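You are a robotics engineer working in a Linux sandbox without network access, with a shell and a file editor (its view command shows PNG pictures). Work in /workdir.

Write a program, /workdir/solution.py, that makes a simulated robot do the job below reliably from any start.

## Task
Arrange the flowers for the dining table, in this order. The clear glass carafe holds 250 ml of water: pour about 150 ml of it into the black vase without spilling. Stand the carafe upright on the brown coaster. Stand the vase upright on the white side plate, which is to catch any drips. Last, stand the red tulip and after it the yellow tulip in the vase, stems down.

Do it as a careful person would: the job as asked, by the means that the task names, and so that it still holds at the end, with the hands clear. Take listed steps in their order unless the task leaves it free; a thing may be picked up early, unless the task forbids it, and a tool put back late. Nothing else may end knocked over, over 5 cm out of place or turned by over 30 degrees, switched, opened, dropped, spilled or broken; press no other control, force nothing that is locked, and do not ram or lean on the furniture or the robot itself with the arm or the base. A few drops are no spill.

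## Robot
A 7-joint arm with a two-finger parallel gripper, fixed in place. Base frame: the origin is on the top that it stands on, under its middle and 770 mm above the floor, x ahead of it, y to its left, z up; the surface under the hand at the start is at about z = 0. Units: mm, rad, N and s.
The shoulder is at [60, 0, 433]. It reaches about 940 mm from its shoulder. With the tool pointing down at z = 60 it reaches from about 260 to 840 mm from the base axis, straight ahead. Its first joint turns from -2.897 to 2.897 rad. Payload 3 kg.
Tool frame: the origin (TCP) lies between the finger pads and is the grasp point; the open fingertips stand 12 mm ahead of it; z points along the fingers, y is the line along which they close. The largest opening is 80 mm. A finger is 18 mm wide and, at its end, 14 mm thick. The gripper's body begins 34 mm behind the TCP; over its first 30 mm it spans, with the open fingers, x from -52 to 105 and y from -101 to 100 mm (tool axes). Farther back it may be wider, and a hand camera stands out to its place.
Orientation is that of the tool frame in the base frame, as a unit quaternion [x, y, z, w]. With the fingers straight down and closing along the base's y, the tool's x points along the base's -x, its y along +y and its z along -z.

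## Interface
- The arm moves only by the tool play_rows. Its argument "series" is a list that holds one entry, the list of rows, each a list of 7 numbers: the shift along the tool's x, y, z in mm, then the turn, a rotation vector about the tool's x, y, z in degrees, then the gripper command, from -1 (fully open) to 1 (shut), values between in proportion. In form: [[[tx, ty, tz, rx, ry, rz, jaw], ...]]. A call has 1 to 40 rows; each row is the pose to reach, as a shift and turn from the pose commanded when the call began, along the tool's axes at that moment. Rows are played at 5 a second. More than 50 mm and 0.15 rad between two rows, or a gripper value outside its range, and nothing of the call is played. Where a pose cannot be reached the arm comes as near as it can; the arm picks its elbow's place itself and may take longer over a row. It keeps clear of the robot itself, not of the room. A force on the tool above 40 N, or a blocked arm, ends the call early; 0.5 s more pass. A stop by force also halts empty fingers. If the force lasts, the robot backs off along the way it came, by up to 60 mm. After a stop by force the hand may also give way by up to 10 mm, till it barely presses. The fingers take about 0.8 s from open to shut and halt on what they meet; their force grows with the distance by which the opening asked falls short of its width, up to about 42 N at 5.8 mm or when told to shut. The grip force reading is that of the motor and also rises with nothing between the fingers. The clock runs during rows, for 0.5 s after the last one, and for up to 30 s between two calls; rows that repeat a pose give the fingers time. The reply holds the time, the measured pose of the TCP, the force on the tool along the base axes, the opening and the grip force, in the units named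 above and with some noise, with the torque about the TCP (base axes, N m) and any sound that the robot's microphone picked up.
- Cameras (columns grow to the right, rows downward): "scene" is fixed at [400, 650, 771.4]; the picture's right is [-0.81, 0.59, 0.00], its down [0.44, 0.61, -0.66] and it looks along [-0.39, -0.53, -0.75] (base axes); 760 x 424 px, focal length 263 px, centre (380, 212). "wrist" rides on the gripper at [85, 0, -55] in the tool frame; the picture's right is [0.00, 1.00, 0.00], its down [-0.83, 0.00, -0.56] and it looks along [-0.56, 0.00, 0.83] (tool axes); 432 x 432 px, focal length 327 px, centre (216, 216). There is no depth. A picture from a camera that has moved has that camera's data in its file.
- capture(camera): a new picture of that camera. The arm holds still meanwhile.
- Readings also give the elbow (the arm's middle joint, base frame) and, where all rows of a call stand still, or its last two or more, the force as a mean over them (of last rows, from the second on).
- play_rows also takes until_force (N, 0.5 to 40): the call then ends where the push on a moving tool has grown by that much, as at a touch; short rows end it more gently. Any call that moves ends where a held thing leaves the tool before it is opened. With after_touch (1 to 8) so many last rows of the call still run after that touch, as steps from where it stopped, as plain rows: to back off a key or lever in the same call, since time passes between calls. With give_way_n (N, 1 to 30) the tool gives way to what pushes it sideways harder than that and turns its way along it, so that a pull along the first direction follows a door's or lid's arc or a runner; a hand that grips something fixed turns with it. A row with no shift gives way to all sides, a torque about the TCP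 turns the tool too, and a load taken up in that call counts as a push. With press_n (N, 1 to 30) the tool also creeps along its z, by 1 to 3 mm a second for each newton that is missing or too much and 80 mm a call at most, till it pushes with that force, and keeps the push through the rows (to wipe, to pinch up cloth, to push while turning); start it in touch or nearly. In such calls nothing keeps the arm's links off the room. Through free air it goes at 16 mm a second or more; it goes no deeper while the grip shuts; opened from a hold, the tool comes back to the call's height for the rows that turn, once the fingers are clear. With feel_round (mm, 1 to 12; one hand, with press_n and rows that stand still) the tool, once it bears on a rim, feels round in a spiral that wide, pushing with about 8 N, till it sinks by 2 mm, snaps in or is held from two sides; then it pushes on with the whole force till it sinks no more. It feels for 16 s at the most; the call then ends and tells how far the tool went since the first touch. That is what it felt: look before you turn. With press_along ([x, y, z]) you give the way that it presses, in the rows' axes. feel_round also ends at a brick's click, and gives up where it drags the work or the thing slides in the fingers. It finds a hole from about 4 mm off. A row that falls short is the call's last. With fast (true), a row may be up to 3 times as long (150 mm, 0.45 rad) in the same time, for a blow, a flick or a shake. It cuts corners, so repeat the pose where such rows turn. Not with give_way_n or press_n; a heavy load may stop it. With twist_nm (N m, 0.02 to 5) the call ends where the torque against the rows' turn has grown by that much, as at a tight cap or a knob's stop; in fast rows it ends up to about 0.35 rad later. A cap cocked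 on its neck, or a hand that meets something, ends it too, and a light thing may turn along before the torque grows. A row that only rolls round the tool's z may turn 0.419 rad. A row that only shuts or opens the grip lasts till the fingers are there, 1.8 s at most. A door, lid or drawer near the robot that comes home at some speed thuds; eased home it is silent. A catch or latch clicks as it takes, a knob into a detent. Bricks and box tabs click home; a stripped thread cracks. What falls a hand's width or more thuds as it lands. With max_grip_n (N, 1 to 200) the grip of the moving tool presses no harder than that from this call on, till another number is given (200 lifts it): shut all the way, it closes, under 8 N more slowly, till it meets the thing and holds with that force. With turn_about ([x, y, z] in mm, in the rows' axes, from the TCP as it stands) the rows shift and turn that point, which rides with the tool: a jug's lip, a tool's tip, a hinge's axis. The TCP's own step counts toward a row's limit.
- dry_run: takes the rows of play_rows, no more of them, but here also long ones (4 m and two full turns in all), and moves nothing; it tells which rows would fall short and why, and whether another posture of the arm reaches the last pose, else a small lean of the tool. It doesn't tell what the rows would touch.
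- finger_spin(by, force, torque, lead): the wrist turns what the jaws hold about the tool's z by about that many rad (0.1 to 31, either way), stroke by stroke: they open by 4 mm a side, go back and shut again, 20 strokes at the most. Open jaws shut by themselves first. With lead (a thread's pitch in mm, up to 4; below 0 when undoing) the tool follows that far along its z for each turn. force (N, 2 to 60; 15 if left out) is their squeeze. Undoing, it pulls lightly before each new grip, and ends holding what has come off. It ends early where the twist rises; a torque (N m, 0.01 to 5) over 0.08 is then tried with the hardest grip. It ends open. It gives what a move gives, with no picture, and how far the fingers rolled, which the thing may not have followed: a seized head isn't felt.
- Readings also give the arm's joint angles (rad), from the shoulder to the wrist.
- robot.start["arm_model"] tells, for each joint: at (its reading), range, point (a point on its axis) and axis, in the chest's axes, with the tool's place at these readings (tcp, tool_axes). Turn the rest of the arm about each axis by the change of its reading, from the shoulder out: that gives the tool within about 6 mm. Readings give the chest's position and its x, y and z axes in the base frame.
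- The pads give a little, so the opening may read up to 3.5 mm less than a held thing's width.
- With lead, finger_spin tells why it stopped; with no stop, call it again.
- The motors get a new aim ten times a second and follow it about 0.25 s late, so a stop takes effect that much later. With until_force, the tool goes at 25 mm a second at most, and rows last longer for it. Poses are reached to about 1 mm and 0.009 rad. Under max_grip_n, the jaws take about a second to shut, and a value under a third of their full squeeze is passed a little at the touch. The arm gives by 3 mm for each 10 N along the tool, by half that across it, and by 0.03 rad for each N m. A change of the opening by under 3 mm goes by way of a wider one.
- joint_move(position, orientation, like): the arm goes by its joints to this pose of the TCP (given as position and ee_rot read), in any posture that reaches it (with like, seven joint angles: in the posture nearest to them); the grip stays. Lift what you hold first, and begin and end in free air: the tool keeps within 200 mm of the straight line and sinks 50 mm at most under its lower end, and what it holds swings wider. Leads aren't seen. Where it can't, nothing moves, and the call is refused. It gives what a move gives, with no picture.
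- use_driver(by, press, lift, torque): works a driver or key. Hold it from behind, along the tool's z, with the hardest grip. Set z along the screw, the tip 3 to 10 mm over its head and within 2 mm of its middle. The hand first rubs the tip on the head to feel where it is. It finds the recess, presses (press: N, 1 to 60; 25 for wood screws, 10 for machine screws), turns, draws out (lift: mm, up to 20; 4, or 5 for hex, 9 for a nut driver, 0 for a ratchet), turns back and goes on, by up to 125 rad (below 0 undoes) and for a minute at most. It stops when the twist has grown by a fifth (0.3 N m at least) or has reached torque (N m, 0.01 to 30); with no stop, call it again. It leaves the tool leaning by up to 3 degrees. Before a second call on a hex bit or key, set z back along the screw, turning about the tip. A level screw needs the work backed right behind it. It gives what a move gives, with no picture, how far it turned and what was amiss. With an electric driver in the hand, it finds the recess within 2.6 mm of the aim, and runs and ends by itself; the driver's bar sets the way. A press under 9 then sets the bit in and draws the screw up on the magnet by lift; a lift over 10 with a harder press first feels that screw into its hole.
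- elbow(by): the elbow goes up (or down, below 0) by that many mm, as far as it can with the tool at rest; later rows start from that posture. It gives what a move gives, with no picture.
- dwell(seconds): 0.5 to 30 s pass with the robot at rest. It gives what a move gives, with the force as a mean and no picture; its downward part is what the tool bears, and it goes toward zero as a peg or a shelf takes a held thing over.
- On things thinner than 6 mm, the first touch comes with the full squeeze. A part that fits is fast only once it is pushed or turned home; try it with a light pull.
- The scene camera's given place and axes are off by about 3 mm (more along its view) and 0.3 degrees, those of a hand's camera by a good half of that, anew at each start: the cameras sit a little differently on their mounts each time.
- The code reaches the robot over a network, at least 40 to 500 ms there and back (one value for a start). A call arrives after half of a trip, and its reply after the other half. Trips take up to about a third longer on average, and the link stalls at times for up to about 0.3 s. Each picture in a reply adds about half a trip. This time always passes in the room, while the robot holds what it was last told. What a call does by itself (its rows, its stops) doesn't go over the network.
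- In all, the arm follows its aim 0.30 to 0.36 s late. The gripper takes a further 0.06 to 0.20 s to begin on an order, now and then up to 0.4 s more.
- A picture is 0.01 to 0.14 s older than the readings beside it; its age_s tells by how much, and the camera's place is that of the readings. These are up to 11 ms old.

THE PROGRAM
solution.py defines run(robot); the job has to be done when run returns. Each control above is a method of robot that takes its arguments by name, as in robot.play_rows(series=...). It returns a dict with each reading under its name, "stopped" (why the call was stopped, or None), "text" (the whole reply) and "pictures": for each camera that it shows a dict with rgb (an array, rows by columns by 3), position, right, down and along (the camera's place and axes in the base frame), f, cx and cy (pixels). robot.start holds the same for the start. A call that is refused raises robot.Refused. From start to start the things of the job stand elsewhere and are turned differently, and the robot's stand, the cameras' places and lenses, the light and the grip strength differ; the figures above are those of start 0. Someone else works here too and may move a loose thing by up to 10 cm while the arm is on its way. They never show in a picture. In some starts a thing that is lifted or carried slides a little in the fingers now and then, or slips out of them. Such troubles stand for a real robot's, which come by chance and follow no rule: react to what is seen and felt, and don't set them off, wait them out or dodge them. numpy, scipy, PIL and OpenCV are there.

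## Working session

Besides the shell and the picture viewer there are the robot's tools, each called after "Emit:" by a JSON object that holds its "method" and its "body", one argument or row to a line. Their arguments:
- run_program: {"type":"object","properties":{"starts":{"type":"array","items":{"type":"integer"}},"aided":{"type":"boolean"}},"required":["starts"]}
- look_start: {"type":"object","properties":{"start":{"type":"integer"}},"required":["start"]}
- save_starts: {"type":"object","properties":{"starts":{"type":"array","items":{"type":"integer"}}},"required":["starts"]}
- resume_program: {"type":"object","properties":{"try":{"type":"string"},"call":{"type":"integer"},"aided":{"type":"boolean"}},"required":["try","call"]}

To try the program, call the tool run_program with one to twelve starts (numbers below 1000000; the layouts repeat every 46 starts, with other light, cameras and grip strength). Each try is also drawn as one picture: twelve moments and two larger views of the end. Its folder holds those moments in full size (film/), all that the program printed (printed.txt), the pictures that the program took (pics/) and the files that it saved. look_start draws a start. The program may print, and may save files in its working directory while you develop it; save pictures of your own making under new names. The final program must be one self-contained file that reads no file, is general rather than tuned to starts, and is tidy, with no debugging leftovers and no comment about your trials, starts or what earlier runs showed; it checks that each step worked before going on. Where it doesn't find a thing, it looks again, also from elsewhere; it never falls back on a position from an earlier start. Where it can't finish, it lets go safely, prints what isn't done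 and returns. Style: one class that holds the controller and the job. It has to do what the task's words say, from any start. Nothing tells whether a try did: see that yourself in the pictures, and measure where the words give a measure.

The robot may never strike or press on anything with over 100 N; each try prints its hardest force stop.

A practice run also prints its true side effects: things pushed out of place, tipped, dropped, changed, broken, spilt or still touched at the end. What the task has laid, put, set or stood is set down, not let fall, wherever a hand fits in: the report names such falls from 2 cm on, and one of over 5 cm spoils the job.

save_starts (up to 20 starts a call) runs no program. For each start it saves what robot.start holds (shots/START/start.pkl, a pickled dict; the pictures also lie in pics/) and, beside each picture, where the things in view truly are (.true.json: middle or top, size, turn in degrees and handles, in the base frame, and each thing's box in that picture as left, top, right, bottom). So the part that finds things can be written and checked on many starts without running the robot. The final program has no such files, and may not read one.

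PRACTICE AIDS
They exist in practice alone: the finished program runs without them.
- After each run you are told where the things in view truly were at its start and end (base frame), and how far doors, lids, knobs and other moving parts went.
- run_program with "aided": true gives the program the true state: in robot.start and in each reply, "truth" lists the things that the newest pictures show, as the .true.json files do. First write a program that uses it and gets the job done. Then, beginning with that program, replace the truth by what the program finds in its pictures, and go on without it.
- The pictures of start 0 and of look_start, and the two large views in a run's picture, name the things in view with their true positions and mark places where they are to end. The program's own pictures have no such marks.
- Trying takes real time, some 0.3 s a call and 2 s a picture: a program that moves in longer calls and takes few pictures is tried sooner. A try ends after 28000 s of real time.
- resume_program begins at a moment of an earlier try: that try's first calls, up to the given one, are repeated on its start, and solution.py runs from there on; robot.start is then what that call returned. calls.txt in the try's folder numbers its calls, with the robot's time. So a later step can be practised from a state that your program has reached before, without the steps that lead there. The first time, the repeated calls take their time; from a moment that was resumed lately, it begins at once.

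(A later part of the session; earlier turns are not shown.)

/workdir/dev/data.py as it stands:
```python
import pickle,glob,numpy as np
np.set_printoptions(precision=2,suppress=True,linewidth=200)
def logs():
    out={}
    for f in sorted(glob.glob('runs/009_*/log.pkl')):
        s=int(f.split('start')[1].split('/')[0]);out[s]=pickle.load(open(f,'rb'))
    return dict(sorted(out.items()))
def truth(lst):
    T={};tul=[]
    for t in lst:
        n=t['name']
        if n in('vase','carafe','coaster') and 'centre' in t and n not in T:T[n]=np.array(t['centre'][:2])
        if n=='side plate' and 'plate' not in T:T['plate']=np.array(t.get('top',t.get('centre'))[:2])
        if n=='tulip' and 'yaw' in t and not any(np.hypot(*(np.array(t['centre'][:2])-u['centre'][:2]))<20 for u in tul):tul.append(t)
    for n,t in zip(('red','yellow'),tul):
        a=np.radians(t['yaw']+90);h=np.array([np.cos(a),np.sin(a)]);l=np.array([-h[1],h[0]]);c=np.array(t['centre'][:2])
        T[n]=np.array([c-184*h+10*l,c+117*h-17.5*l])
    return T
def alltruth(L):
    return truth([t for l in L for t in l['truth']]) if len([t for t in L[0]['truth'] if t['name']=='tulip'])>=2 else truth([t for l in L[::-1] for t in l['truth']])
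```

```bash
cd /workdir && cat dev/head.py dev/p_geom.py dev/p_ways.py dev/p_init.py dev/p_motion.py
```

```text
"""Pour water from a carafe into a vase, stand both on their mats, and put two tulips in the vase.

Lengths are in mm, angles in rad and forces in N, in the robot's base frame unless a name says otherwise.
"""
from collections import Counter, namedtuple

import cv2
import numpy as np
from scipy import ndimage
from scipy.spatial.transform import Rotation

# A foreseen course of the arm: its joints at both ends, its cost, and a label and the tool's poses for each stage.
Plan = namedtuple("Plan", "start end cost labels ways")
# ---------------------------------------------------------------- geometry

UP = np.array([0.0, 0.0, 1.0])
SHOULDER = np.array([60.0, 0.0, 433.0])
LINK_OFFSETS = np.array([SHOULDER, [0, 0, 0], [0, 0, 0], [82.5, 0, 316], [-82.5, 0, 384], [0, 0, 0], [-88, 0, 207]])
JOINT_RANGE = np.array([[-2.862, 2.862], [-1.728, 1.728], [-2.862, 2.862], [0.47, 3.037],
                        [-2.862, 2.862], [-0.576, 3.124], [-3.648, 2.077]])


def unit(v):
    v = np.asarray(v, float)
    return v / np.linalg.norm(v, axis=-1, keepdims=True)


def level(yaw):
    """The level unit vector that points towards yaw."""
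    return np.stack([np.cos(yaw), np.sin(yaw), np.zeros_like(yaw)], -1)


def yaw_of(v):
    return np.arctan2(v[..., 1], v[..., 0])


def wrap(angle):
    return (angle + np.pi) % (2 * np.pi) - np.pi


def at(xy, z):
    return np.array([xy[0], xy[1], z], float)


def turn(axis, angle):
    """Rotation matrices about the coordinate axis with that index."""
    angle = np.asarray(angle, float)
    i, j = (axis + 1) % 3, (axis + 2) % 3
    rot = np.zeros(angle.shape + (3, 3))
    rot[..., axis, axis] = 1
    rot[..., i, i] = rot[..., j, j] = np.cos(angle)
    rot[..., j, i] = np.sin(angle)
    rot[..., i, j] = -rot[..., j, i]
    return rot


def pose(position, rotation):
    position, rotation = np.asarray(position, float), np.asarray(rotation, float)
    out = np.zeros(np.broadcast_shapes(position.shape[:-1], rotation.shape[:-2]) + (4, 4))
    out[..., :3, :3], out[..., :3, 3], out[..., 3, 3] = rotation, position, 1
    return out


def shifted(frame, shift):
    return pose(frame[..., :3, 3] + shift, frame[..., :3, :3])


def apply(frame, points):
    return np.asarray(points, float) @ frame[:3, :3].T + frame[:3, 3]


def facing(yaw, pitch=0.0, roll=0.0):
    """Tool axes that point towards yaw and down by pitch, camera on top, then rolled about that heading."""
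    return turn(2, yaw) @ turn(0, roll) @ turn(1, pitch) @ np.array([[0, 0, 1], [0, -1, 0], [1, 0, 0.0]])


def between(frames, step=25.0, step_angle=0.1):
    """Poses along the straight lines through frames, without the first."""
    out = []
    for a, b in zip(frames, frames[1:]):
        spin = Rotation.from_matrix(a[:3, :3].T @ b[:3, :3]).as_rotvec()
        shift = b[:3, 3] - a[:3, 3]
        count = max(1, int(np.ceil(max(np.linalg.norm(shift) / step, np.linalg.norm(spin) / step_angle) - 1e-6)))
        share = np.arange(1, count + 1)[:, None] / count
        out.append(pose(a[:3, 3] + share * shift, a[:3, :3] @ Rotation.from_rotvec(share * spin).as_matrix()))
    return np.concatenate(out)


# ---------------------------------------------------------------- the arm

def link_frames(q):
    """Axes and origins of the seven links; the last is the tool."""
    q = np.asarray(q, float)
    rot, origin = np.broadcast_to(np.eye(3), q.shape[:-1] + (3, 3)), np.zeros(q.shape[:-1] + (3,))
    rots, origins = [], []
    for i in range(7):
        origin = origin + rot @ LINK_OFFSETS[i]
        rot = rot @ turn(1 if i % 2 else 2, q[..., i])
        rots.append(rot)
        origins.append(origin)
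    return np.stack(rots, -3), np.stack(origins, -2)


def tool_pose(q):
    rots, origins = link_frames(q)
    return pose(origins[..., 6, :], rots[..., 6, :, :])


def joint_room(q):
    return np.minimum(q - JOINT_RANGE[:, 0], JOINT_RANGE[:, 1] - q).min(-1)


def postures(frame, step=0.03):
    """All sets of joint angles that put the tool at frame, in closed form for a sweep of the last joint."""
    upper, fore = LINK_OFFSETS[3], LINK_OFFSETS[4]
    q7 = np.arange(*JOINT_RANGE[6], step)
    rot6 = frame[:3, :3] @ turn(2, -q7)
    wrist = frame[:3, 3] - rot6 @ LINK_OFFSETS[6] - SHOULDER
    dot, cross = upper @ fore, upper[0] * fore[2] - upper[2] * fore[0]
    cos4 = ((wrist ** 2).sum(-1) - upper @ upper - fore @ fore) / (2 * np.hypot(dot, cross))
    q4 = np.arctan2(cross, dot) + np.arccos(np.clip(cos4, -1, 1))
    in4, in6 = turn(1, -q4) @ upper + fore, np.einsum("nji,nj->ni", rot6, wrist)
    sin5 = -in6[:, 1] / in4[:, 0]
    real = (abs(cos4) < 1) & (abs(sin5) < 1)
    q4, q7, rot6, in4, in6, sin5 = (x[real] for x in (q4, q7, rot6, in4, in6, sin5))
    found = []
    for q5 in (np.arcsin(sin5), wrap(np.pi - np.arcsin(sin5))):
        q6 = wrap(np.arctan2(in4[:, 0] * np.cos(q5), in4[:, 2]) - np.arctan2(in6[:, 0], in6[:, 2]) - 1) + 1
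        rot3 = rot6 @ turn(1, -q6) @ turn(2, -q5) @ turn(1, -q4)
        for s in (1, -1):
            found.append(np.stack([np.arctan2(s * rot3[:, 1, 2], s * rot3[:, 0, 2]),
                                   s * np.arccos(np.clip(rot3[:, 2, 2], -1, 1)),
                                   np.arctan2(s * rot3[:, 2, 1], -s * rot3[:, 2, 0]), q4, q5, q6, q7], 1))
    found = np.concatenate(found)
    return found[joint_room(found) > 0]


def step_towards(q, frames):
    """One least-motion step of the joints towards the tool poses, as the controller takes it; also the miss."""
    rots, origins = link_frames(q)
    axes = np.stack([rots[:, i, :, 1 if i % 2 else 2] for i in range(7)], 1)
    jac = np.concatenate([np.cross(axes, origins[:, 6:] - origins) / 300, axes], 2)
    spin = 0.5 * np.cross(rots[:, 6], frames[:, :3, :3], axis=1).sum(2)
    miss = np.concatenate([(frames[:, :3, 3] - origins[:, 6]) / 300, spin], 1)
    push = np.linalg.solve(jac.transpose(0, 2, 1) @ jac + 3e-4 * np.eye(6), miss[..., None])
    return q + np.clip((jac @ push)[..., 0], -0.4, 0.4), np.linalg.norm(miss, axis=1)


# The arm as balls: link, centre in that link's frame, radius.
ARM_BALLS = np.array(
    [(0, 0, -70, 0, 62), (0, 0, 0, -70, 62), (0, 0, 0, -140, 62),
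     (1, 0, 70, 0, 62), (1, 0, 0, 0, 62), (1, 0, 15, 100, 60), (1, 0, 0, 175, 58),
     (2, 0, 0, 240, 58), (2, 45, 25, 280, 58), (2, 82, 55, 316, 58),
     (3, 0, -55, 0, 58), (3, -42, -25, 50, 58), (3, -82, 0, 100, 58),
     (4, 0, 0, -225, 56), (4, 0, 45, -180, 46), (4, 0, 82, -130, 34), (4, 0, 88, -75, 38), (4, 0, 78, 0, 54),
     (5, 0, 5, 0, 54), (5, -45, 0, -5, 48), (5, -88, 0, -35, 50), (5, -88, 0, 15, 50),
     (6, 0, 0, -140, 50), (6, 0, -55, -125, 34), (6, 0, 55, -125, 34), (6, 0, 0, -90, 36), (6, 50, 0, -82, 22)]
    + [(6, 0, y, z, 27) for y in (-78, -40, 40, 78) for z in (-60, -92)]
    + [(6, 0, 0, -60, 27), (6, 85, 0, -57, 26)], float)
ELBOW_END = 13
FINGER_BALLS = np.array([(0, -50, -12, 22), (0, 50, -12, 22), (0, 0, -8, 20)], float)
# The robot's own stand: its plate (lowest and highest corner) and posts (x, y, radius, bottom, top).
STAND_PLATE = np.array([[-198.0, -131, 0], [150, 219, 101]])
STAND_POSTS = [(20, 0, 112, 100, 175), (45, 0, 85, 175, 250), (-165, 178, 30, 100, 1400)]
CAMERA_PLACE = np.array([85.0, 0, -55])
CAMERA_AXES = np.array([[0, -0.826, -0.564], [1, 0, 0], [0, -0.564, 0.826]])


def ball_centres(q, load=()):
    """Links, centres and radii of the balls of the arm, and of a load given as balls in the tool's frame."""
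    balls = np.vstack([ARM_BALLS] + [np.r_[6, ball] for ball in load])
    link = balls[:, 0].astype(int)
    rots, origins = link_frames(q)
    centres = np.empty(np.shape(q)[:-1] + (len(balls), 3))
    for i in range(7):
        centres[..., link == i, :] = balls[link == i, 1:4] @ rots[..., i, :, :].swapaxes(-1, -2) + origins[..., i, None, :]
    return link, centres, balls[:, 4]


def gap_to_posts(centres, radii, posts):
    """For each posture, the least gap between its balls and upright cylinders."""
    gap = np.full(len(centres), np.inf)
    for x, y, radius, bottom, top in posts:
        across = np.maximum(np.sqrt((centres[..., 0] - x) ** 2 + (centres[..., 1] - y) ** 2) - radius, 0)
        above = np.maximum(np.maximum(centres[..., 2] - top, bottom - centres[..., 2]), 0)
        gap = np.minimum(gap, (np.sqrt(across ** 2 + above ** 2) - radii).min(1))
    return gap


def gap_between(centres, radii, these, those):
    a, b = centres[:, these], centres[:, those]
    square = (a ** 2).sum(2)[:, :, None] + (b ** 2).sum(2)[:, None] - 2 * a @ b.transpose(0, 2, 1)
    return (np.sqrt(np.maximum(square, 0)) - radii[these, None] - radii[those]).min((1, 2))


def spread_out(q, merit, count, apart=0.5):
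    """Indices of the best postures that differ from each other."""
    left, chosen = np.argsort(-merit), []
    while len(left) and len(chosen) < count:
        chosen.append(left[0])
        left = left[np.linalg.norm(q[left] - q[left[0]], axis=1) > apart]
    return np.array(chosen, int)

# ---------------------------------------------------------------- grips and ways

# A thing's frame has its origin at its foot and z along its axis; a hold is the tool's pose in that frame.
NECK, PINCH, STEM_GRIP = 195.0, 187.0, STEM - 16
OPENING = {"carafe": 80, "vase": 40, "red tulip": 25, "yellow tulip": 25}
GRIPPED_WIDTH = {"carafe": (46, 63), "vase": (3, 15), "red tulip": (2, 11), "yellow tulip": (2, 11)}
CENTRE_OF_MASS = {"carafe": 85.0, "vase": 76.0}
FIRST_WEIGHT = {"carafe": 7.5, "vase": 8.0}
BODIES = {"carafe": [(*p, 20) for p in circle(30, 19, 6)] + [(0, 0, 60, 50), (0, 0, 110, 49), (0, 0, 160, 38), (0, 0, 222, 42)],
          "vase": [(*p, 22) for p in circle(34, 21, 6)] + [(0, 0, 82, 68), (0, 0, 165, 52)]}
BODIES.update({name: [(0, 0, z, 45) for z in range(0, 340, 55)] for name in TULIPS})
VASE_FLOOR, BASE_TOP = 8.0, 6.0
# Kinds of carry: height of the foot, outward bulge of the arc, and what speaks against it.
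CARRIES = [(height, bulge, cost + abs(bulge) / 3000) for height, cost in ((42, 0), (140, 0.15), (245, 0.25), (305, 0.3))
           for bulge in (0, 130, -130 if height < 100 else 260)]
# A carafe that slides down is caught by its rim: its neck widens by 1 mm in FLARE mm, and it needs more room below.
FLARE, SAG = 2.6, {"carafe": 30.0}
SAFE = 0.2
LIFT, HOVER = 25.0, {"carafe": 55.0, "vase": 30.0}
POUR_ML, NEWTON_PER_ML, ML_PER_DEGREE = 150.0, 0.00981, 24.0


def inverse(frame):
    return np.linalg.inv(frame)


def upright(place, yaw):
    return pose(place, turn(2, yaw))


def holds(name, by_foot=False):
    """The ways to hold a thing, each with what speaks against it. A tulip is held under its head or by its foot."""
    if name == "carafe":
        return [(pose([-2, 0, NECK], facing(0)), 0.0)]
    if name == "vase":
        return [(pose([-40, 0, PINCH], facing(0, np.pi / 2 - 0.25) @ turn(2, flip) @ turn(1, pitch)), 0.3 * abs(pitch))
                for flip in (np.pi / 2, -np.pi / 2) for pitch in (0, 0.4, -0.4)]
    if by_foot:
        return [(pose([-7, 0, 75], facing(0, -rise) @ turn(2, np.pi)), rise) for rise in (0.05, 0.3)]
    return [(pose([0, 0, STEM_GRIP], facing(0, -rise)), 0.6 * abs(rise - 0.1)) for rise in (0.05, 0.25, 0.42, 0.55, -0.2, -0.4)]


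def load_of(name, hold):
    """The balls of a held thing in the tool's frame."""
    balls = np.array(BODIES[name], float)
    return np.c_[apply(inverse(hold), balls[:, :3]), balls[:, 3]]


def lying(base, yaw):
    """The frame of a tulip on the table; its x axis points down."""
    end, top = stem_points(base, yaw, [-STEM, 0])
    along, left = unit(top - end), level(yaw + np.pi / 2)
    return pose(end, np.stack([np.cross(left, along), left, along], 1))


def approach(name, grasp):
    """The tool's poses on the way in: where it looks from, where it lines up, where it grips."""
    ahead = grasp[:3, 2]
    if name == "carafe":
        return [shifted(grasp, 120 * UP - 120 * ahead), shifted(grasp, -85 * ahead), grasp]
    if name == "vase":
        return [shifted(grasp, 50 * UP - 40 * ahead), shifted(grasp, -40 * ahead), grasp]
    grasp = shifted(grasp, max(0, 14.5 + 9 * abs(grasp[2, 0]) - grasp[2, 3]) * UP)
    return [shifted(grasp, 30 * grasp[:3, 0] + 50 * UP - 110 * ahead), shifted(grasp, -45 * ahead), grasp]


def withdrawal(name, tool):
    """The tool's poses on the way out, after it has let go."""
    ahead = tool[:3, 2]
    if ahead[2] < -0.7:
        return [tool, shifted(tool, -40 * ahead), shifted(tool, 60 * UP - 40 * ahead)]
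    return [tool, shifted(tool, -80 * ahead), shifted(tool, 50 * UP - 105 * ahead)]


def swing(start, goal, height, bulge):
    """Upright poses from start to goal: to a height, round the robot in an arc, and straight to the goal's height."""
    ends = np.array([start[:3, 3], goal[:3, 3]]) - at(SHOULDER, 0)
    (first, last), radius, yaw = yaw_of(ends), np.hypot(ends[:, 0], ends[:, 1]), yaw_of(start[:3, 0])
    spin = last - first + wrap(yaw_of(goal[:3, 0]) - yaw - last + first)
    arc = np.hypot(abs(last - first) * (radius.mean() + bulge / 2), np.ptp(radius) + 2 * abs(bulge))
    marks = np.cumsum(np.r_[0, np.ceil([abs(height - ends[0, 2]) / 35 + 0.01, max(arc / 35, abs(spin) / 0.13) + 0.01,
                                        abs(height - ends[1, 2]) / 35 + 0.01])])
    steps = np.arange(1, marks[-1] + 1)
    share, z = np.interp(steps, marks, [0, 0, 1, 1]), np.interp(steps, marks, [ends[0, 2], height, height, ends[1, 2]])
    out = radius[0] + share * (radius[1] - radius[0]) + bulge * np.sin(np.pi * share)
    return upright(at(SHOULDER, 0) + out[:, None] * level(first + share * (last - first)) + z[:, None] * UP, yaw + share * spin)


def pouring(vase, yaw, side, degrees):
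    """The carafe's poses as it tips sideways: beside the vase at first, with its lip over the mouth before it flows."""
    rot = turn(2, yaw) @ turn(0, side * np.radians(degrees))
    away = np.interp(degrees, [50, 78, 86, 110], [170, 106, 72, 54])[..., None]
    neck = vase + (VASE_TOP + 89) * UP - away * side * level(yaw - np.pi / 2) - 10 * level(yaw)
    return pose(neck - NECK * rot[..., 2], rot)


def insertion(vase, yaw, entry, foot, lean):
    """A tulip's poses: over the vase, well inside it, and leaning away from the hand just over its floor."""
    over = upright(vase + entry, yaw)
    return [shifted(over, (VASE_TOP + 45) * UP), shifted(over, 140 * UP),
            pose(vase + foot + (VASE_FLOOR + 12) * UP, turn(2, yaw) @ turn(1, lean))]


def clear_of_stand(place, radius):
    """The nearest place at which a thing of that radius has room beside the robot's stand."""
    nearest = at(np.clip(place, STAND_PLATE[0], STAND_PLATE[1]), place[2])
    return nearest + unit(place - nearest + 1e-6 * level(yaw_of(place))) * max(np.linalg.norm(place - nearest), radius + 1)


class FlowerArranger:
    """The controller and the job."""

    def __init__(self, robot):
        self.robot, self.reading = robot, robot.start
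        self.jaw = -1.0
        self.held = None        # name, hold and width of what is in the fingers
        self.places = {}        # foot of a round thing, base of a lying tulip's head, middle of a standing one's
        self.headings = {}      # of the lying tulips
        self.standing = []      # the tulips in the vase
        self.placed = set()     # the things that have been seen standing on their mats
        self.votes = {}         # for each thing, how much speaks for each place on the table
        self.table, self.clutter = None, []
        self.bounds = np.array([[1.0, 0, 2000]])
        self.full_weight, self.poured = None, 0.0
        self.random = np.random.default_rng(0)

    # ------------------------------------------------------------ the robot's controls

    @property
    def joints(self):
        return np.array(self.reading["joint angles"], float)

    @property
    def tool(self):
        return pose(self.reading["position"], Rotation.from_quat(self.reading["ee_rot"]).as_matrix())

    def call(self, control, **arguments):
        """Use a control that gives readings; returns why it stopped early, if it did."""
        try:
            self.reading = getattr(self.robot, control)(**arguments)
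        except self.robot.Refused as refusal:
            raise RuntimeError(f"{control} was refused: {refusal}") from refusal
        if self.held:
            self.check_grip()
        return self.reading["stopped"]

    def check_grip(self):
        """Tell by the opening whether the held thing has left the fingers or has slid to a wider part of it."""
        name, hold, width = self.held["name"], self.held["hold"], self.reading["gripper_width"]
        if width < self.held["width"] / 2:
            self.held = None
            if name not in TULIPS:
                self.places[name] = at((self.tool @ inverse(hold))[:3, 3], 0)
            self.withdraw(name)
            raise RuntimeError(f"the {name} slipped out of the fingers")
        if name == "carafe" and width > self.held["width"] + 4:
            self.held.update(hold=shifted(hold, FLARE * (width - self.held["width"]) * UP), width=width)
            raise RuntimeError(f"the {name} has slid down in the fingers")

    def play(self, frames, step=28.0, step_angle=0.1, touch=None):
        """Lead the tool through poses with soft starts and stops; True if a touch of that force ended it."""
        frames = np.concatenate([self.tool[None], between([self.tool, *frames], step / 8, step_angle / 8)])
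        shifts = np.linalg.norm(np.diff(frames[:, :3, 3], axis=0), axis=1)
        turns = Rotation.from_matrix(frames[:-1, :3, :3].transpose(0, 2, 1) @ frames[1:, :3, :3]).magnitude()
        progress = np.r_[0, np.cumsum(np.maximum(shifts / step, turns / step_angle) + 1e-9)]
        ends = np.linspace(0, progress[-1], int(progress[-1] // 36) + 2)
        for begin, end in zip(ends, ends[1:]):
            count = int(np.ceil(end - begin)) + (0 if touch else 2)
            speed = np.minimum(np.minimum(np.arange(count), np.arange(count)[::-1]) + 1, 1 if touch else 3)
            marks = begin + (end - begin) * np.cumsum(speed) / speed.sum()
            steps = inverse(self.tool) @ frames[np.minimum(np.searchsorted(progress, marks - 1e-6), len(frames) - 1)]
            rows = np.c_[steps[:, :3, 3], Rotation.from_matrix(steps[:, :3, :3]).as_rotvec(degrees=True),
                         np.full(count, self.jaw)]
            stopped = self.call("play_rows", series=[rows.tolist()], **({"until_force": touch} if touch else {}))
            if stopped and touch and "as much as was asked" in stopped:
                return True
            if stopped:
                raise RuntimeError(f"a move was cut short: {stopped}")
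        return False

    def settle(self, frame):
        """Take out what is left of the error after a longer move."""
        for _ in range(2):
            miss = inverse(self.tool) @ frame
            if np.linalg.norm(miss[:3, 3]) > 1.2 or Rotation.from_matrix(miss[:3, :3]).magnitude() > 0.015:
                self.play([frame], step=15)

    def set_opening(self, width, rows=2):
        self.jaw = 1 - width / 40
        self.call("play_rows", series=[[[0, 0, 0, 0, 0, 0, self.jaw]] * rows])

    def weigh(self, seconds):
        self.call("dwell", seconds=seconds)
        return -self.reading["mean force"][2]

    # ------------------------------------------------------------ planning

    def posts(self, name):
        """Upright cylinders (x, y, radius, bottom, top) round a thing where it is now."""
        place = self.places[name]
        if name in self.standing:
            vase = self.places.get("vase", at(place, 0))
            mouth = vase + 0.35 * (place - vase) * [1, 1, 0] + VASE_TOP * UP
            return [(x, y, radius, z - 20, z + 20) for share, radius in ((0.2, 25), (0.5, 25), (0.8, 20), (1.1, 22))
                    for x, y, z in [mouth + share * (place - mouth)]]
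        if name in TULIPS:
            return [(x, y, radius, 0, top) for along, radius, top in TULIP_POSTS
                    for x, y, _ in stem_points(place, self.headings[name], [along])]
        return [(*place[:2], radius, place[2] + bottom, place[2] + top) for radius, bottom, top in POSTS.get(name, [])]

    def room(self, load=FINGER_BALLS, gone=(), near=()):
        """What a move has to mind: the load, the obstacles, and those that only the hand may come close to."""
        names = [name for name in self.places if name not in gone]
        return (load, self.clutter + [post for name in names if name not in near for post in self.posts(name)],
                [post for name in names if name in near for post in self.posts(name)])

    def safety(self, q, room):
        """1 for a posture with ample room in its joints and round its links and load, 0 or less for one with none."""
        load, posts, near_posts = room
        link, centres, radii = ball_centres(q, load)
        is_load = (np.arange(len(link)) >= len(ARM_BALLS))[link >= 2]
        outer, sized, arm = centres[:, link >= 2], radii[link >= 2], (link >= 2) & (link < 6)
        gap = np.minimum(gap_to_posts(outer, sized, posts), gap_to_posts(centres[:, arm], radii[arm], near_posts))
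        gap = np.minimum(gap, (outer[..., 2] - sized + np.where(is_load, 40, 12)).min(1))
        gap = np.minimum(gap, (self.bounds[:, 2] - (outer[..., :2] @ self.bounds[:, :2].T + sized[:, None]).max(1)).min(1))
        outside = np.maximum(np.maximum(STAND_PLATE[0] - outer, outer - STAND_PLATE[1]), 0)
        own = (np.linalg.norm(outside, axis=2) - sized + 12 * is_load).min(1)
        own = np.minimum(own, gap_to_posts(outer, sized, STAND_POSTS))
        own = np.minimum(own, gap_between(centres, radii, link >= 5, link <= 2))
        own = np.minimum(own, gap_between(centres, radii, link == 6, (link == 3) | (np.arange(len(link)) == ELBOW_END)))
        return np.minimum.reduce([gap / 50, own / 40, joint_room(q) / 0.25, np.ones(len(q))])

    def follow(self, q, ways, room):
        """Foresee the arm on each way from its posture: joints at the end, least safety, travel of the joints."""
        q, lengths = np.array(q), np.array([len(way) for way in ways])
        frames, firsts = np.concatenate(ways), np.cumsum(lengths) - lengths
        safety, travel = np.ones(len(q)), np.zeros(len(q))
        for i in range(lengths.max()):
            live = np.flatnonzero((safety >= SAFE) & (i < lengths))
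            if not len(live):
                break
            goals = frames[firsts[live] + i]
            after, miss = step_towards(step_towards(q[live], goals)[0], goals)
            stride = np.linalg.norm(after - q[live], axis=1)
            asked = np.linalg.norm((goals - tool_pose(q[live]))[:, :3] * [0.7, 0.7, 0.7, 1 / 300], axis=(1, 2))
            now = np.minimum(self.safety(after, room), 1.6 - stride / (asked + 0.01) / 4)
            safety[live] = np.minimum(safety[live], np.where(miss < 0.04, now, -1))
            travel[live] += stride
            q[live] = after
        return q, safety, travel

    def begin(self, choices, room, each=4):
        """Plans that begin with safe postures at one of the choices (label, pose, cost), best first."""
        plans = []
        for label, frame, cost in choices:
            q = postures(frame)
            q = q[joint_room(q) >= 0.25 * SAFE]
            safety = self.safety(q, room) if len(q) else np.zeros(0)
            q, costs = q[safety >= SAFE], (cost + (1 - safety) ** 2 + self.awkwardness(q))[safety >= SAFE]
            plans += [Plan(q[i], q[i], costs[i], [label], []) for i in spread_out(q, -costs, each)]
        return sorted(plans, key=lambda plan: plan.cost)

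    def extend(self, plans, choices, room, keep=24):
        """Continue each plan along each of its choices (label, way, cost); the best that stay safe, best first."""
        pairs = [(plan, *choice) for plan in plans for choice in choices(plan)]
        if not pairs:
            return []
        plans, labels, ways, costs = zip(*pairs)
        q, safety, travel = self.follow([plan.end for plan in plans], ways, room)
        costs = np.array([plan.cost for plan in plans]) + costs + (1 - safety) ** 2 + 0.03 * travel
        safe = np.flatnonzero(safety >= SAFE)
        return [Plan(plans[i].start, q[i], costs[i], plans[i].labels + [labels[i]], plans[i].ways + [ways[i]])
                for i in safe[spread_out(q[safe], -costs[safe], keep, 0.35)]]

    def from_here(self):
        return [Plan(self.joints, self.joints, 0.0, [], [])]

    def awkwardness(self, q):
        """What speaks against a posture: a long way to it, or an elbow far to the side."""
        return 0.04 * np.linalg.norm(q - self.joints, axis=-1) + 0.03 * q[..., 2] ** 2

    def edge_safety(self, a, b, room, count=30):
        """Least safety on straight joint moves; a tight place at either end counts for less."""
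        a, b = np.broadcast_arrays(np.atleast_2d(a), np.atleast_2d(b))
        share = np.linspace(0, 1, count + 1)[:, None]
        safety = self.safety((a[:, None] + share * (b - a)[:, None]).reshape(-1, 7), room).reshape(len(a), -1)
        way = np.linalg.norm(b - a, axis=1)[:, None] * share.T
        needed = np.minimum(np.minimum(safety[:, :1] + 0.4 * way, safety[:, -1:] + 0.4 * way[:, ::-1]) - 0.05, 0.75)
        return (safety - needed).min(1)

    def route(self, start, goal, room):
        """Joint waypoints from start to goal with room to spare; none if no way is found."""
        if self.edge_safety(start, goal, room, 60)[0] >= 0:
            return [goal]
        from_start, from_goal = np.zeros((0, 7)), np.zeros((0, 7))
        for scatter in (0.25, 0.4, 0.6, 0.8, 1.0, 0.5, 1.0):
            vias = start + self.random.uniform(0, 1, (500, 1)) * (goal - start) + self.random.normal(0, scatter, (500, 7))
            vias = vias[self.safety(vias, room) >= 0.9][:150]
            if not len(vias):
                continue
            first, last = (self.edge_safety(end, vias, room) >= 0 for end in (start, goal))
            from_start, from_goal = np.r_[from_start, vias[first]], np.r_[from_goal, vias[last]]
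            routes = [[via] for via in vias[first & last]]
            if not routes and scatter > 0.3 and len(from_start) and len(from_goal):
                a, b = self.random.choice(from_start, 200), self.random.choice(from_goal, 200)
                free = self.edge_safety(a, b, room) >= 0
                routes = [list(pair) for pair in zip(a[free], b[free])]
            for route in sorted(routes, key=lambda r: np.linalg.norm(np.diff([start, *r, goal], axis=0), axis=1).sum()):
                if self.edge_safety(np.array([start, *route]), np.array([*route, goal]), room, 90).min() >= -0.05:
                    return [*route, goal]
        return []

    def travel(self, goal, room, route=None):
        """Go to a posture by joint moves, each short enough to be nearly straight."""
        route = route or self.route(self.joints, goal, room)
        if not route:
            raise RuntimeError("found no free way for the arm")
        for waypoint in route:
            start = self.joints
            for count in range(int(abs(waypoint - start).max() // 1.3) + 1, 12):
                points = tool_pose(np.linspace(start, waypoint, 4 * count + 1))[:, :3, 3]
                bow = points[2::4] - (points[:-1:4] + points[4::4]) / 2
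                if np.linalg.norm(bow, axis=1).max() < 70 and bow[:, 2].min() > -25:
                    break
            for q in np.linspace(start, waypoint, count + 1)[1:]:
                frame = tool_pose(q)
                stopped = self.call("joint_move", position=frame[:3, 3].tolist(), like=q.tolist(),
                                    orientation=Rotation.from_matrix(frame[:3, :3]).as_quat().tolist())
                if stopped:
                    raise RuntimeError(f"a joint move was cut short: {stopped}")
```

```bash
cd /workdir && ls runs/019_start19 && cat dev/trace.py && head -30 runs/019_start19/trace.txt | cut -c1-220
```

```text
calls.txt
film
film.png
log.pkl
pics
printed.txt
snaps.pkl
solution.py
trace.txt

def traced(robot,body):
    import pickle,sys,traceback,time,copy
    import builtins
    out=open('trace.txt','w')
    def print(*a):builtins.print(*a,file=out,flush=True)
    def both(*a):print(*a);builtins.print(*a)
    globals()['print']=both
    np.set_printoptions(precision=1,suppress=True,linewidth=250)
    log=[];snaps={};state={'n':0,'truth':{}}
    def chain():
        f=sys._getframe(2);out=[]
        while f and f.f_code.co_name not in('run','traced'):
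            if f.f_code.co_name not in('call','<lambda>','<listcomp>','look'):out.append(f.f_code.co_name)
            f=f.f_back
        return '/'.join(out[::-1][-3:])
    def brief(tr):
        out='';k=0;seen=set()
        for t in tr or []:
            n=t['name'];c=t.get('centre',t.get('top'))
            if c is None or (n,tuple(c)) in seen:continue
            seen.add((n,tuple(c)))
            if n=='tulip':k+=1;n+=str(k)
            elif any(m==n for m,cc in seen if cc!=tuple(c)):continue
            v=(*c,t.get('tilt',0))
            if state['truth'].get(n)!=v:out+=f" {n}({c[0]:.0f},{c[1]:.0f},{c[2]:.0f} t{t.get('tilt',0)})"
            state['truth'][n]=v
        return out
    class Proxy:
        Refused=robot.Refused;start=robot.start
        def __getattr__(s,name):
            def f(**k):
                snaps[state['n']]={a:(b if a in('table','votes') else copy.deepcopy(b)) for a,b in job.__dict__.items() if a not in('robot','reading','sighting')}
                r=getattr(robot,name)(**k);state['n']+=1;c=chain()
                if name=='capture':
                    log.append(dict(n=state['n'],tag=c,cam=k['camera'],pic=r['pictures'][k['camera']],q=job.joints,width=job.reading['gripper_width'],truth=r.get('truth'),held=dict(job.held) if job.held else None,places=dict(job.places),headings=dict(job.headings),tool=job.tool))
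                    print(f"#{state['n']} PIC{len(log)-1} {k['camera']} {c}"+brief(r.get('truth')))
                else:
                    print(f"#{state['n']} t{r['clock']:.0f} {c} p{np.array(r['position'])} F{np.array(r.get('mean force',r['force']))} M{np.array(r['moment'])*100} w{r['gripper_width']} g{r['grasp_force']:.0f}",(r['stopped'] or '')[:110],*[l for l in r['text'].splitlines() if 'sound' in l or 'heard' in l],brief(r.get('truth')))
                return r
            return f
    job=FlowerArranger(Proxy())
    sig=job.sighting
    def sighting(views,name,reach):
        r=sig(views,name,reach);print('  LOC',name,r[0],f'{np.degrees(r[1]):.0f} v{r[2]:.2f}','False' if r[2]<.4 and reach>20 and len(views[0]['hidden'][0])<500 else '');return r
    job.sighting=sighting
    try:body(job)
    except Exception:traceback.print_exc(file=sys.stdout)
    for l in log:l['pic']={k:v for k,v in l['pic'].items()}
    pickle.dump(log,open('log.pkl','wb'))
    pickle.dump(snaps,open('snaps.pkl','wb'))
def run(robot):traced(robot,lambda job:job.run())
#1 t229 body/set_opening p[ 487.6 -158.1  275.9] F[-0.1 -0.2 -0.1] M[-1.  0. -1.] w39.7 g0   carafe(593,174,131 t0) vase(464,-114,100 t0) coaster(589,172,3 t0) side plate(293,197,6 t0) tulip1(439,-312,8 t88) tulip2(361,-
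#2 PIC0 scene body/truth
#3 t231 body/play p[ 487.7 -159.6  229.5] F[-0.3  0.   0.1] M[ 0.  2. -7.] w39.7 g0  
#4 t234 body/play p[ 483.4 -148.9  187.7] F[ 0.1  0.6 -1.2] M[-2.  2.  3.] w39.7 g0  
#5 t238 body p[ 483.3 -148.6  187.5] F[-0.6  0.6  0.1] M[-20. -14.   6.] w7.0 g24  
#6 t239 body/play p[ 483.5 -149.5  217.4] F[-1.  -0.5 -8.9] M[-27. -14.   2.] w8.2 g19   vase(468,-120,126 t4)
#7 t242 body/play p[ 481.4 -148.9  216.2] F[ 0.  -0.1 -8.8] M[-27. -15.   2.] w8.2 g19   vase(466,-120,125 t5)
#8 t245 body/play p[ 482.5 -150.3  217.1] F[ 0.5  0.1 -9.7] M[-26. -10.   0.] w8.2 g19   vase(468,-121,126 t5)
== 21 40 187 0.25 hit False w7.0 g24 | w8.2 sag 4 t4 | w8.2 sag 4 t5 | w8.2 sag 4 t5
#9 t248 body/play p[ 483.6 -148.   194.2] F[ 0.5  0.5 -9.4] M[-26. -15.   0.] w8.2 g19 stopped in row 12: the force on the tool changed by as much as was asked; the commanded pose now lies on the r  vase(468,-119,103 t4)
#10 t249 body/set_opening p[ 484.3 -148.9  195.3] F[ 1.1 -1.8 -1.6] M[-6. -1. -5.] w12.2 g1   vase(470,-120,103 t4)
#11 t251 body/set_opening p[ 484.4 -148.5  195. ] F[ 1.5 -2.3  0.3] M[-3. -4. -3.] w17.9 g1   vase(471,-121,102 t3)
#12 t253 body/set_opening p[ 483.5 -148.4  194.3] F[ 1.3 -1.2 -1.3] M[ 0.  4. -2.] w37.9 g1   vase(473,-126,100 t0)
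#13 t254 body/play p[ 488.1 -159.5  239.5] F[0.1 0.  0.3] M[-1.  0.  2.] w37.5 g0  
#14 t256 body/play p[ 495.3 -164.6  224.4] F[-0.3  0.5  0.5] M[-1.  0.  2.] w37.5 g0  
#15 t259 body/play p[ 490.6 -160.1  180.9] F[-0.1  0.   0.4] M[ 1.  2. -1.] w37.5 g0  
#16 t262 body p[ 490.4 -160.1  181.2] F[0.6 0.4 0.3] M[-40. -23.   0.] w7.3 g20   vase(472,-126,100 t0)
#17 t264 body/play p[ 491.1 -159.   210.3] F[ 0.4 -0.5 -9.2] M[-27. -23.   1.] w7.0 g19   vase(472,-123,130 t2)
#18 t267 body/play p[ 490.5 -160.1  211.9] F[-0.1 -0.3 -9.3] M[-33. -14.   2.] w7.3 g18   vase(474,-130,127 t3)
#19 t270 body/play p[ 490.4 -158.2  210.4] F[ 1.   0.9 -9.9] M[-25. -11.  -2.] w7.5 g17   vase(476,-132,122 t6)
== 21 38 181 0.15 hit False w7.3 g20 | w7.0 sag -1 t2 | w7.3 sag 4 t3 | w7.5 sag 7 t6
#20 t273 body/play p[ 492.  -160.1  191.6] F[ 0.  -0.2 -8.7] M[-26. -10.  -2.] w7.4 g17 stopped in row 10: the force on the tool changed by as much as was asked; the commanded pose now lies on the r  vase(477,-133,104 t5
#21 t274 body/set_opening p[ 493.  -160.5  192. ] F[ 1.1 -1.9 -1.3] M[-4. -3.  0.] w11.5 g1   vase(478,-134,103 t4)
#22 t276 body/set_opening p[ 492.4 -159.5  192.3] F[ 1.3 -2.2 -0. ] M[-3. -4.  0.] w17.2 g1   vase(479,-135,102 t3)
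#23 t277 body/set_opening p[ 492.2 -159.9  191.2] F[ 0.6 -1.3 -1.9] M[4. 2. 0.] w37.6 g1   vase(480,-139,100 t1)
#24 t279 body/play p[ 495.4 -165.7  235.9] F[-0.1  0.2  0.9] M[ 1.  0. -2.] w36.9 g0   vase(481,-141,100 t0)
#25 t280 body/play p[ 499.  -175.3  221.7] F[-0.1  0.2  0.5] M[-2.  0.  5.] w36.9 g0  
#26 t284 body/play p[ 498.4 -174.3  178. ] F[ 0.9 -0.4  0.1] M[3. 2. 1.] w36.9 g0  
#27 t286 body p[ 498.5 -174.4  177.9] F[0.2 0.2 0.1] M[-13.  -2. -16.] w8.1 g22  
#28 t288 body/play p[ 497.8 -173.1  207.2] F[ -0.4  -0.3 -10.1] M[-33. -17.   4.] w8.1 g22   vase(480,-141,128 t2)
```

View /workdir/runs/019_start19/film.png

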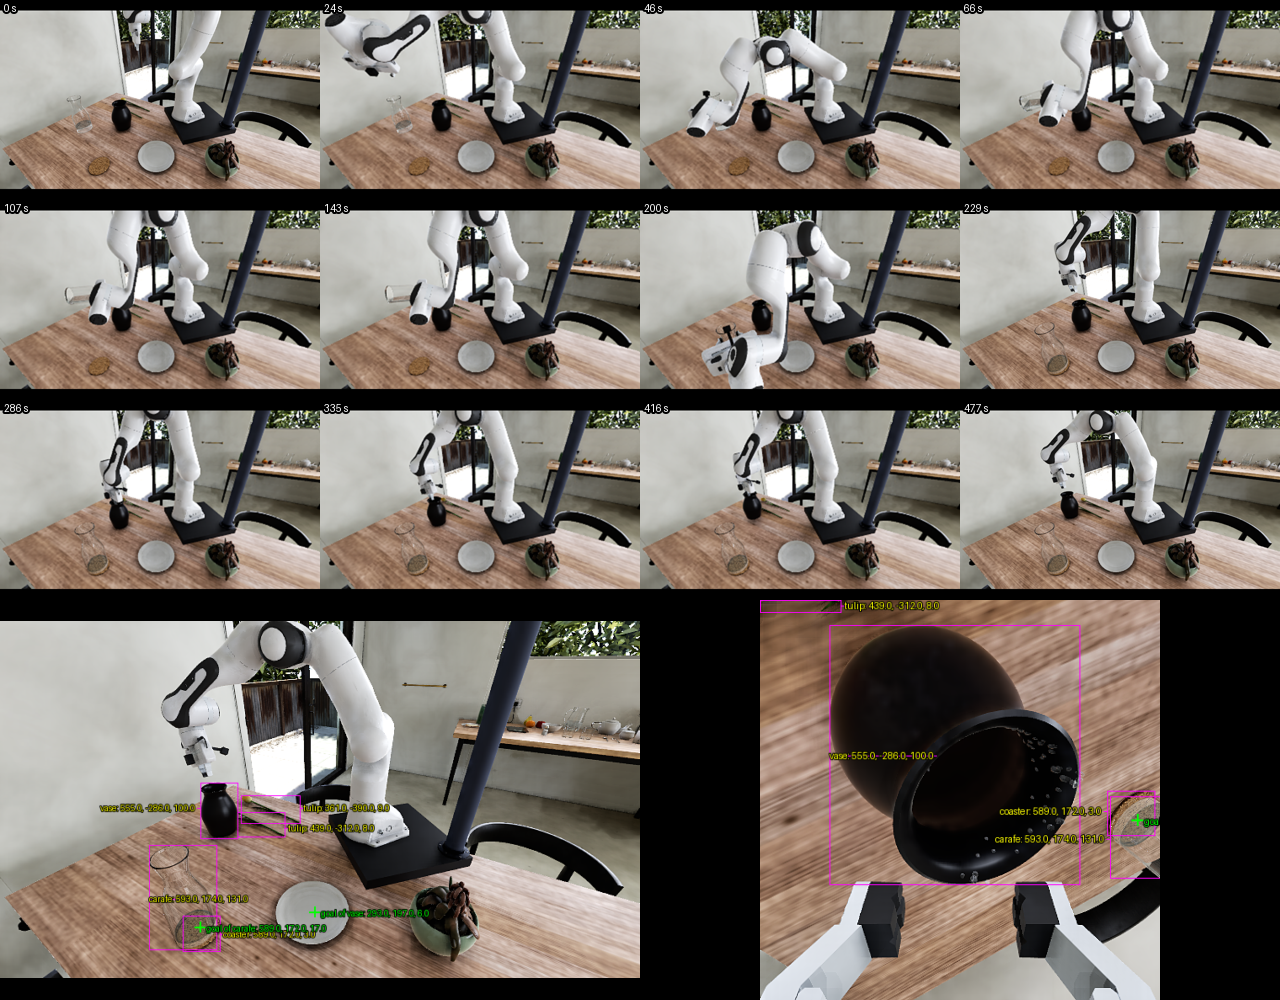

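```bash
cd /workdir && grep -n "vase" runs/017_start12/trace.txt | grep -v LOC | cut -c1-230 | sed -n 1,200p | awk 'NR>6' | head -40; cat dev/sub.py; cat dev/fake.py
```

```text
11:#11 PIC5 wrist water_vase/find/survey
12:#12 PIC6 scene water_vase/find/survey
22:#16 PIC7 wrist water_vase/find/look_at
25:#18 PIC8 wrist water_vase/find/look_at
28:#20 PIC9 wrist water_vase/find/look_at
31:#22 t35 water_vase/pick_up/set_opening p[647.1 -22.3 315.1] F[-0.2 -0.  -0.1] M[ 0.  1. -3.] w79.9  
32:#23 PIC10 scene water_vase/pick_up/watch
35:#24 PIC11 wrist attempt/water_vase/pick_up
40:#28 PIC12 wrist water_vase/pick_up/reach_in
42:#30 t48 water_vase/pick_up/set_opening p[646.   96.3 194.4] F[1.6 0.3 0.3] M[  3. -12.  -2.] w56.3   carafe(646,100,125 t1)
43:#31 t49 water_vase/pick_up/play p[646.1  96.2 218.9] F[-0.3 -0.2 -7.1] M[0. 1. 2.] w55.3   carafe(646,100,148 t0)
53:trying to pour 150 ml of water into the vase: the carafe has slid down in the fingers
77:#62 PIC16 wrist water_vase/find/look_at
80:#64 PIC17 wrist water_vase/find/look_at
83:#66 PIC18 wrist water_vase/find/look_at
86:#68 t109 water_vase/pick_up/set_opening p[651.1 -25.  314.8] F[ 0.1  0.  -0.2] M[ 0. -1.  4.] w80.2  
87:#69 PIC19 scene water_vase/pick_up/watch
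90:#70 PIC20 wrist attempt/water_vase/pick_up
93:#72 PIC21 wrist water_vase/pick_up/reach_in
95:#74 t120 water_vase/pick_up/set_opening p[651.5  93.6 194.6] F[ 1.  -0.1  0.2] M[ 1.  5. -1.] w55.9  
96:#75 t121 water_vase/pick_up/play p[650.8  94.2 220.5] F[-0.4 -0.2 -7.6] M[-1.  2.  2.] w55.0   carafe(651,98,149 t0)
114:trying to pour 150 ml of water into the vase: the carafe has slid down in the fingers
148:#124 PIC25 wrist water_vase/find/look_at
151:#126 PIC26 wrist water_vase/find/look_at
154:#128 PIC27 wrist water_vase/find/look_at
157:#130 t204 water_vase/pick_up/set_opening p[648.1 -28.6 315.3] F[ 0.1 -0.   0. ] M[2. 0. 1.] w79.9  
158:#131 PIC28 scene water_vase/pick_up/watch
161:#132 PIC29 wrist attempt/water_vase/pick_up
165:#135 PIC30 wrist water_vase/pick_up/reach_in
167:#137 t215 water_vase/pick_up/set_opening p[649.6  90.  195.6] F[1.2 0.3 0.2] M[ 3. -4. -2.] w54.7  
168:#138 t217 water_vase/pick_up/play p[649.5  88.7 219.9] F[-0.3 -0.1 -7.8] M[-4.  1.  2.] w54.4   carafe(649,93,149 t0)
194:#162 t269 water_vase/pour/weigh p[450.8 280.7 286.8] F[ 0.   0.  -7.6] M[-31.  79.  -5.] w54.2   carafe(515,310,270 t77)
195:#163 PIC33 scene water_vase/pour/watch
199:#166 t277 water_vase/pour/weigh p[418.  268.3 287.9] F[ 0.  -0.1 -7.5] M[-32.  75.   2.] w54.2  
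202:#169 t286 water_vase/pour/weigh p[416.  266.5 288.2] F[ 0.2  0.1 -7.3] M[-28.  68.   1.] w54.2  
205:#172 t295 water_vase/pour/weigh p[415.8 267.3 288.1] F[-0.1 -0.1 -6.7] M[-32.  68.   0.] w54.2  
208:#175 t304 water_vase/pour/weigh p[413.7 266.2 287. ] F[-0.   0.  -6.6] M[-23.  65.  -1.] w54.2   carafe(480,297,291 t93)
211:#178 t318 water_vase/pour/weigh p[413.6 266.2 288.7] F[-0.   0.  -6.2] M[-27.  63.   2.] w54.2  
261:#220 t410 move_to_mat/pick_up/set_opening p[384.  236.  186.4] F[-0.6  0.8  0.9] M[-13. -18.   2.] w8.2   vase(350,256,100 t0)
262:#221 t411 move_to_mat/pick_up/play p[384.3 235.3 212.7] F[ 2.3 -1.1  2.2] M[7. 3. 3.] w6.6   vase(350,254,103 t4)
def sub(f,*pairs):
    f='/workdir/dev/'+f+'.py';s=open(f).read()
    for a,b in pairs:
        if isinstance(a,tuple):
            i=s.index(a[0]);k=s.index(a[1],i+1) if a[1] else len(s);s=s[:i]+b+s[k:]
            continue
        assert s.count(a)==1,(s.count(a),a)
        s=s.replace(a,b)
    open(f,'w').write(s)
import os;os.environ['OMP_NUM_THREADS']='1';os.environ['OPENBLAS_NUM_THREADS']='1'
import sys,json,pickle,time,io,contextlib,glob;sys.path.insert(0,'dev')
from data import *
from full import *
import full
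full.trace_hanging=lambda *a:np.eye(4)
def layout(s):
    lst=[t for f in ('scene','wrist') for t in json.load(open(f'shots/{s}/pics/000_{f}.true.json'))['things']]
    for f in glob.glob(f'runs/00[89]_start{s}/log.pkl'):lst+=[t for l in pickle.load(open(f,'rb')) for t in l['truth']]
    T=truth(lst);pl=[t['centre'] for t in lst if 'succ' in t['name'] and 'centre' in t]
    return T,pl[:1],np.array(pickle.load(open(f'shots/{s}/start.pkl','rb'))['joint angles'])
class Fake:
    class Refused(Exception):pass
    def __init__(s,q):s.q=q;s.w=80;s.t=0;s.calls=0;s.start=s.read()
    def read(s,stopped=None):
        T=tool_pose(s.q);s.calls+=1
        return {'position':T[:3,3],'ee_rot':Rotation.from_matrix(T[:3,:3]).as_quat(),'joint angles':s.q,'gripper_width':s.w,'stopped':stopped}
    def play_rows(s,series,**k):
        T=tool_pose(s.q);R=np.array(series[0]);assert len(R)<=40
        d=np.diff(np.r_[np.zeros((1,7)),R],axis=0);assert np.linalg.norm(d[:,:3],axis=1).max()<=50,'long row'
        rr=Rotation.from_rotvec(np.r_[np.zeros((1,3)),R[:,3:6]],degrees=True);assert (rr[:-1].inv()*rr[1:]).magnitude().max()<=0.15,'long turn'
        for r in R:
            G=T@pose(r[:3],Rotation.from_rotvec(r[3:6],degrees=True).as_matrix());s.t+=.2
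            q=s.q[None]
            for _ in range(4):q,m=step_towards(q,G[None])
            if m[0]>0.01 or joint_room(q[0])<0:return s.read('short')
            s.q=q[0]
        s.t+=.5;return s.read()
    def joint_move(s,position,orientation,like):s.q=np.array(like);s.t+=3;return s.read()
class Job(FlowerArranger):
    def look(s,*c):s.robot.t+=.3;s.pics+=1
    def survey(s,names,attempt=0):
        s.asked=names
        side=1 if s.joints[0]>0 else -1
        for a in side*np.linspace(1.4,-1.4,5):s.travel(np.array([a,-.15,0,1.45,0,2.22,0]),s.room())
        for n in THINGS:
            if n in TULIPS:
                a,b=s.T[n.split()[0]];s.places[n]=at(b,0);s.headings[n]=yaw_of(b-a)
            else:s.places[n]=at(s.T[n],0)
        pts=np.array([p[:2] for p in s.places.values()]+[s.T[n][0] for n in('red','yellow')]+[SHOULDER[:2]]);m=np.zeros(PLAN.shape[:2],np.uint8)
        cv2.fillConvexPoly(m,cv2.convexHull(np.int32(((pts-PLAN[0,0,:2])/CELL)[:,::-1])),1);s.table=ndimage.binary_dilation(m,iterations=5)&((PLAN<STAND_PLATE[0])|(PLAN>STAND_PLATE[1]))[...,:2].any(-1)
        s.clutter=[(p[0],p[1],115,0,250) for p in s.plant]
        outward, corners = circle(1, count=16)[:, :2], np.array([SHOULDER, *s.places.values()])[:, :2]
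        s.bounds = np.c_[outward, (corners @ outward.T).max(0) + 430]
    def locate(s,*a,**k):return True
    def sighting(s,v,n,r):return s.places[n],s.headings.get(n,0),1
    def watch(s,*a):s.pics+=1;return []
    def balance(s):pass
    def set_down(s,p):s.release(p)
    def lower(s,frame,force):s.play([frame]);return 0
    def find_in_vase(s,n):
        s.look_at(s.places["vase"]+260*UP,400);d=s.places[n]-s.places['vase'];s.places[n]=s.places['vase']+95*level(yaw_of(d))+320*UP;return True
    def weigh(s,t):
        s.robot.t+=t
        if s.held and s.held['name']=='carafe':s.out=max(s.out,22*(np.degrees(np.arccos(np.clip((s.tool@inverse(s.held['hold']))[2,2],-1,1)))-88))
        return 7.5-s.out*NEWTON_PER_ML
    def set_opening(s,w,rows=2):
        n=s.target;s.robot.w=w if w else np.mean(GRIPPED_WIDTH[n]);s.reading=s.robot.read()
    def pick_up(s,n,*a,**k):s.target=n;super().pick_up(n,*a,**k)
    def go_to_best(s,plans,room,what):
        p=super().go_to_best(plans,room,what)
        if 'look' not in what:s.log.append(f"{what.split()[1][:4]} {p.cost:.2f}")
        return p
    def play(s,frames,*a,**k):
        if s.held and s.held['name'] in POSTS and len(frames)>8:s.log.append(f"h{max((f@inverse(s.held['hold']))[2,3] for f in frames[2:-4]):.0f}")
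        return super().play(frames,*a,**k)
def one(s,jit=0):
    T,plant,q=layout(s);r=Fake(q);j=Job(r);j.T=T;j.plant=plant;j.out=0;j.log=[];j.pics=0;t0=time.time()
    o=io.StringIO()
    with contextlib.redirect_stdout(o):j.run()
    lines=[l for l in o.getvalue().splitlines() if not l.startswith(('tilt','poured'))]
    return f'{s:2d} {time.time()-t0:4.0f}s sim {r.t:3.0f}s calls {r.calls} pics {j.pics} '+' '.join(j.log[:14])+' | '+' | '.join(dict.fromkeys(lines))[:260]
def terms(j,q,room):
    load,posts,near_posts=room;q=np.atleast_2d(q)
    link,centres,radii=ball_centres(q,load);is_load=(np.arange(len(link))>=len(ARM_BALLS))[link>=2]
    outer,sized,arm=centres[:,link>=2],radii[link>=2],(link>=2)&(link<6)
    outside=np.maximum(np.maximum(STAND_PLATE[0]-outer,outer-STAND_PLATE[1]),0)
    D=dict(posts=gap_to_posts(outer,sized,posts)/50,near=gap_to_posts(centres[:,arm],radii[arm],near_posts)/50,floor=(outer[...,2]-sized+np.where(is_load,40,12)).min(1)/50,
      bounds=(j.bounds[:,2]-(outer[...,:2]@j.bounds[:,:2].T+sized[:,None]).max(1)).min(1)/50,plate=(np.linalg.norm(outside,axis=2)-sized+12*is_load).min(1)/40,
      sposts=gap_to_posts(outer,sized,STAND_POSTS)/40,self1=gap_between(centres,radii,link>=5,link<=2)/40,self2=gap_between(centres,radii,link==6,(link==3)|(np.arange(len(link))==13))/40,joint=joint_room(q)/.25)
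    return {k:round(float(v.min()),2) for k,v in D.items() if v.min()<1}
def setup(s):
    T,plant,q=layout(s);r=Fake(q);j=Job(r);j.T=T;j.plant=plant;j.out=0;j.log=[];j.pics=0;j.survey(THINGS);return j
if __name__=='__main__':
    from multiprocessing import Pool
    S=[int(a) for a in sys.argv[1:]] or range(36)
    with Pool(2) as p:
        for l in p.imap(one,S):print(l,flush=True)
```

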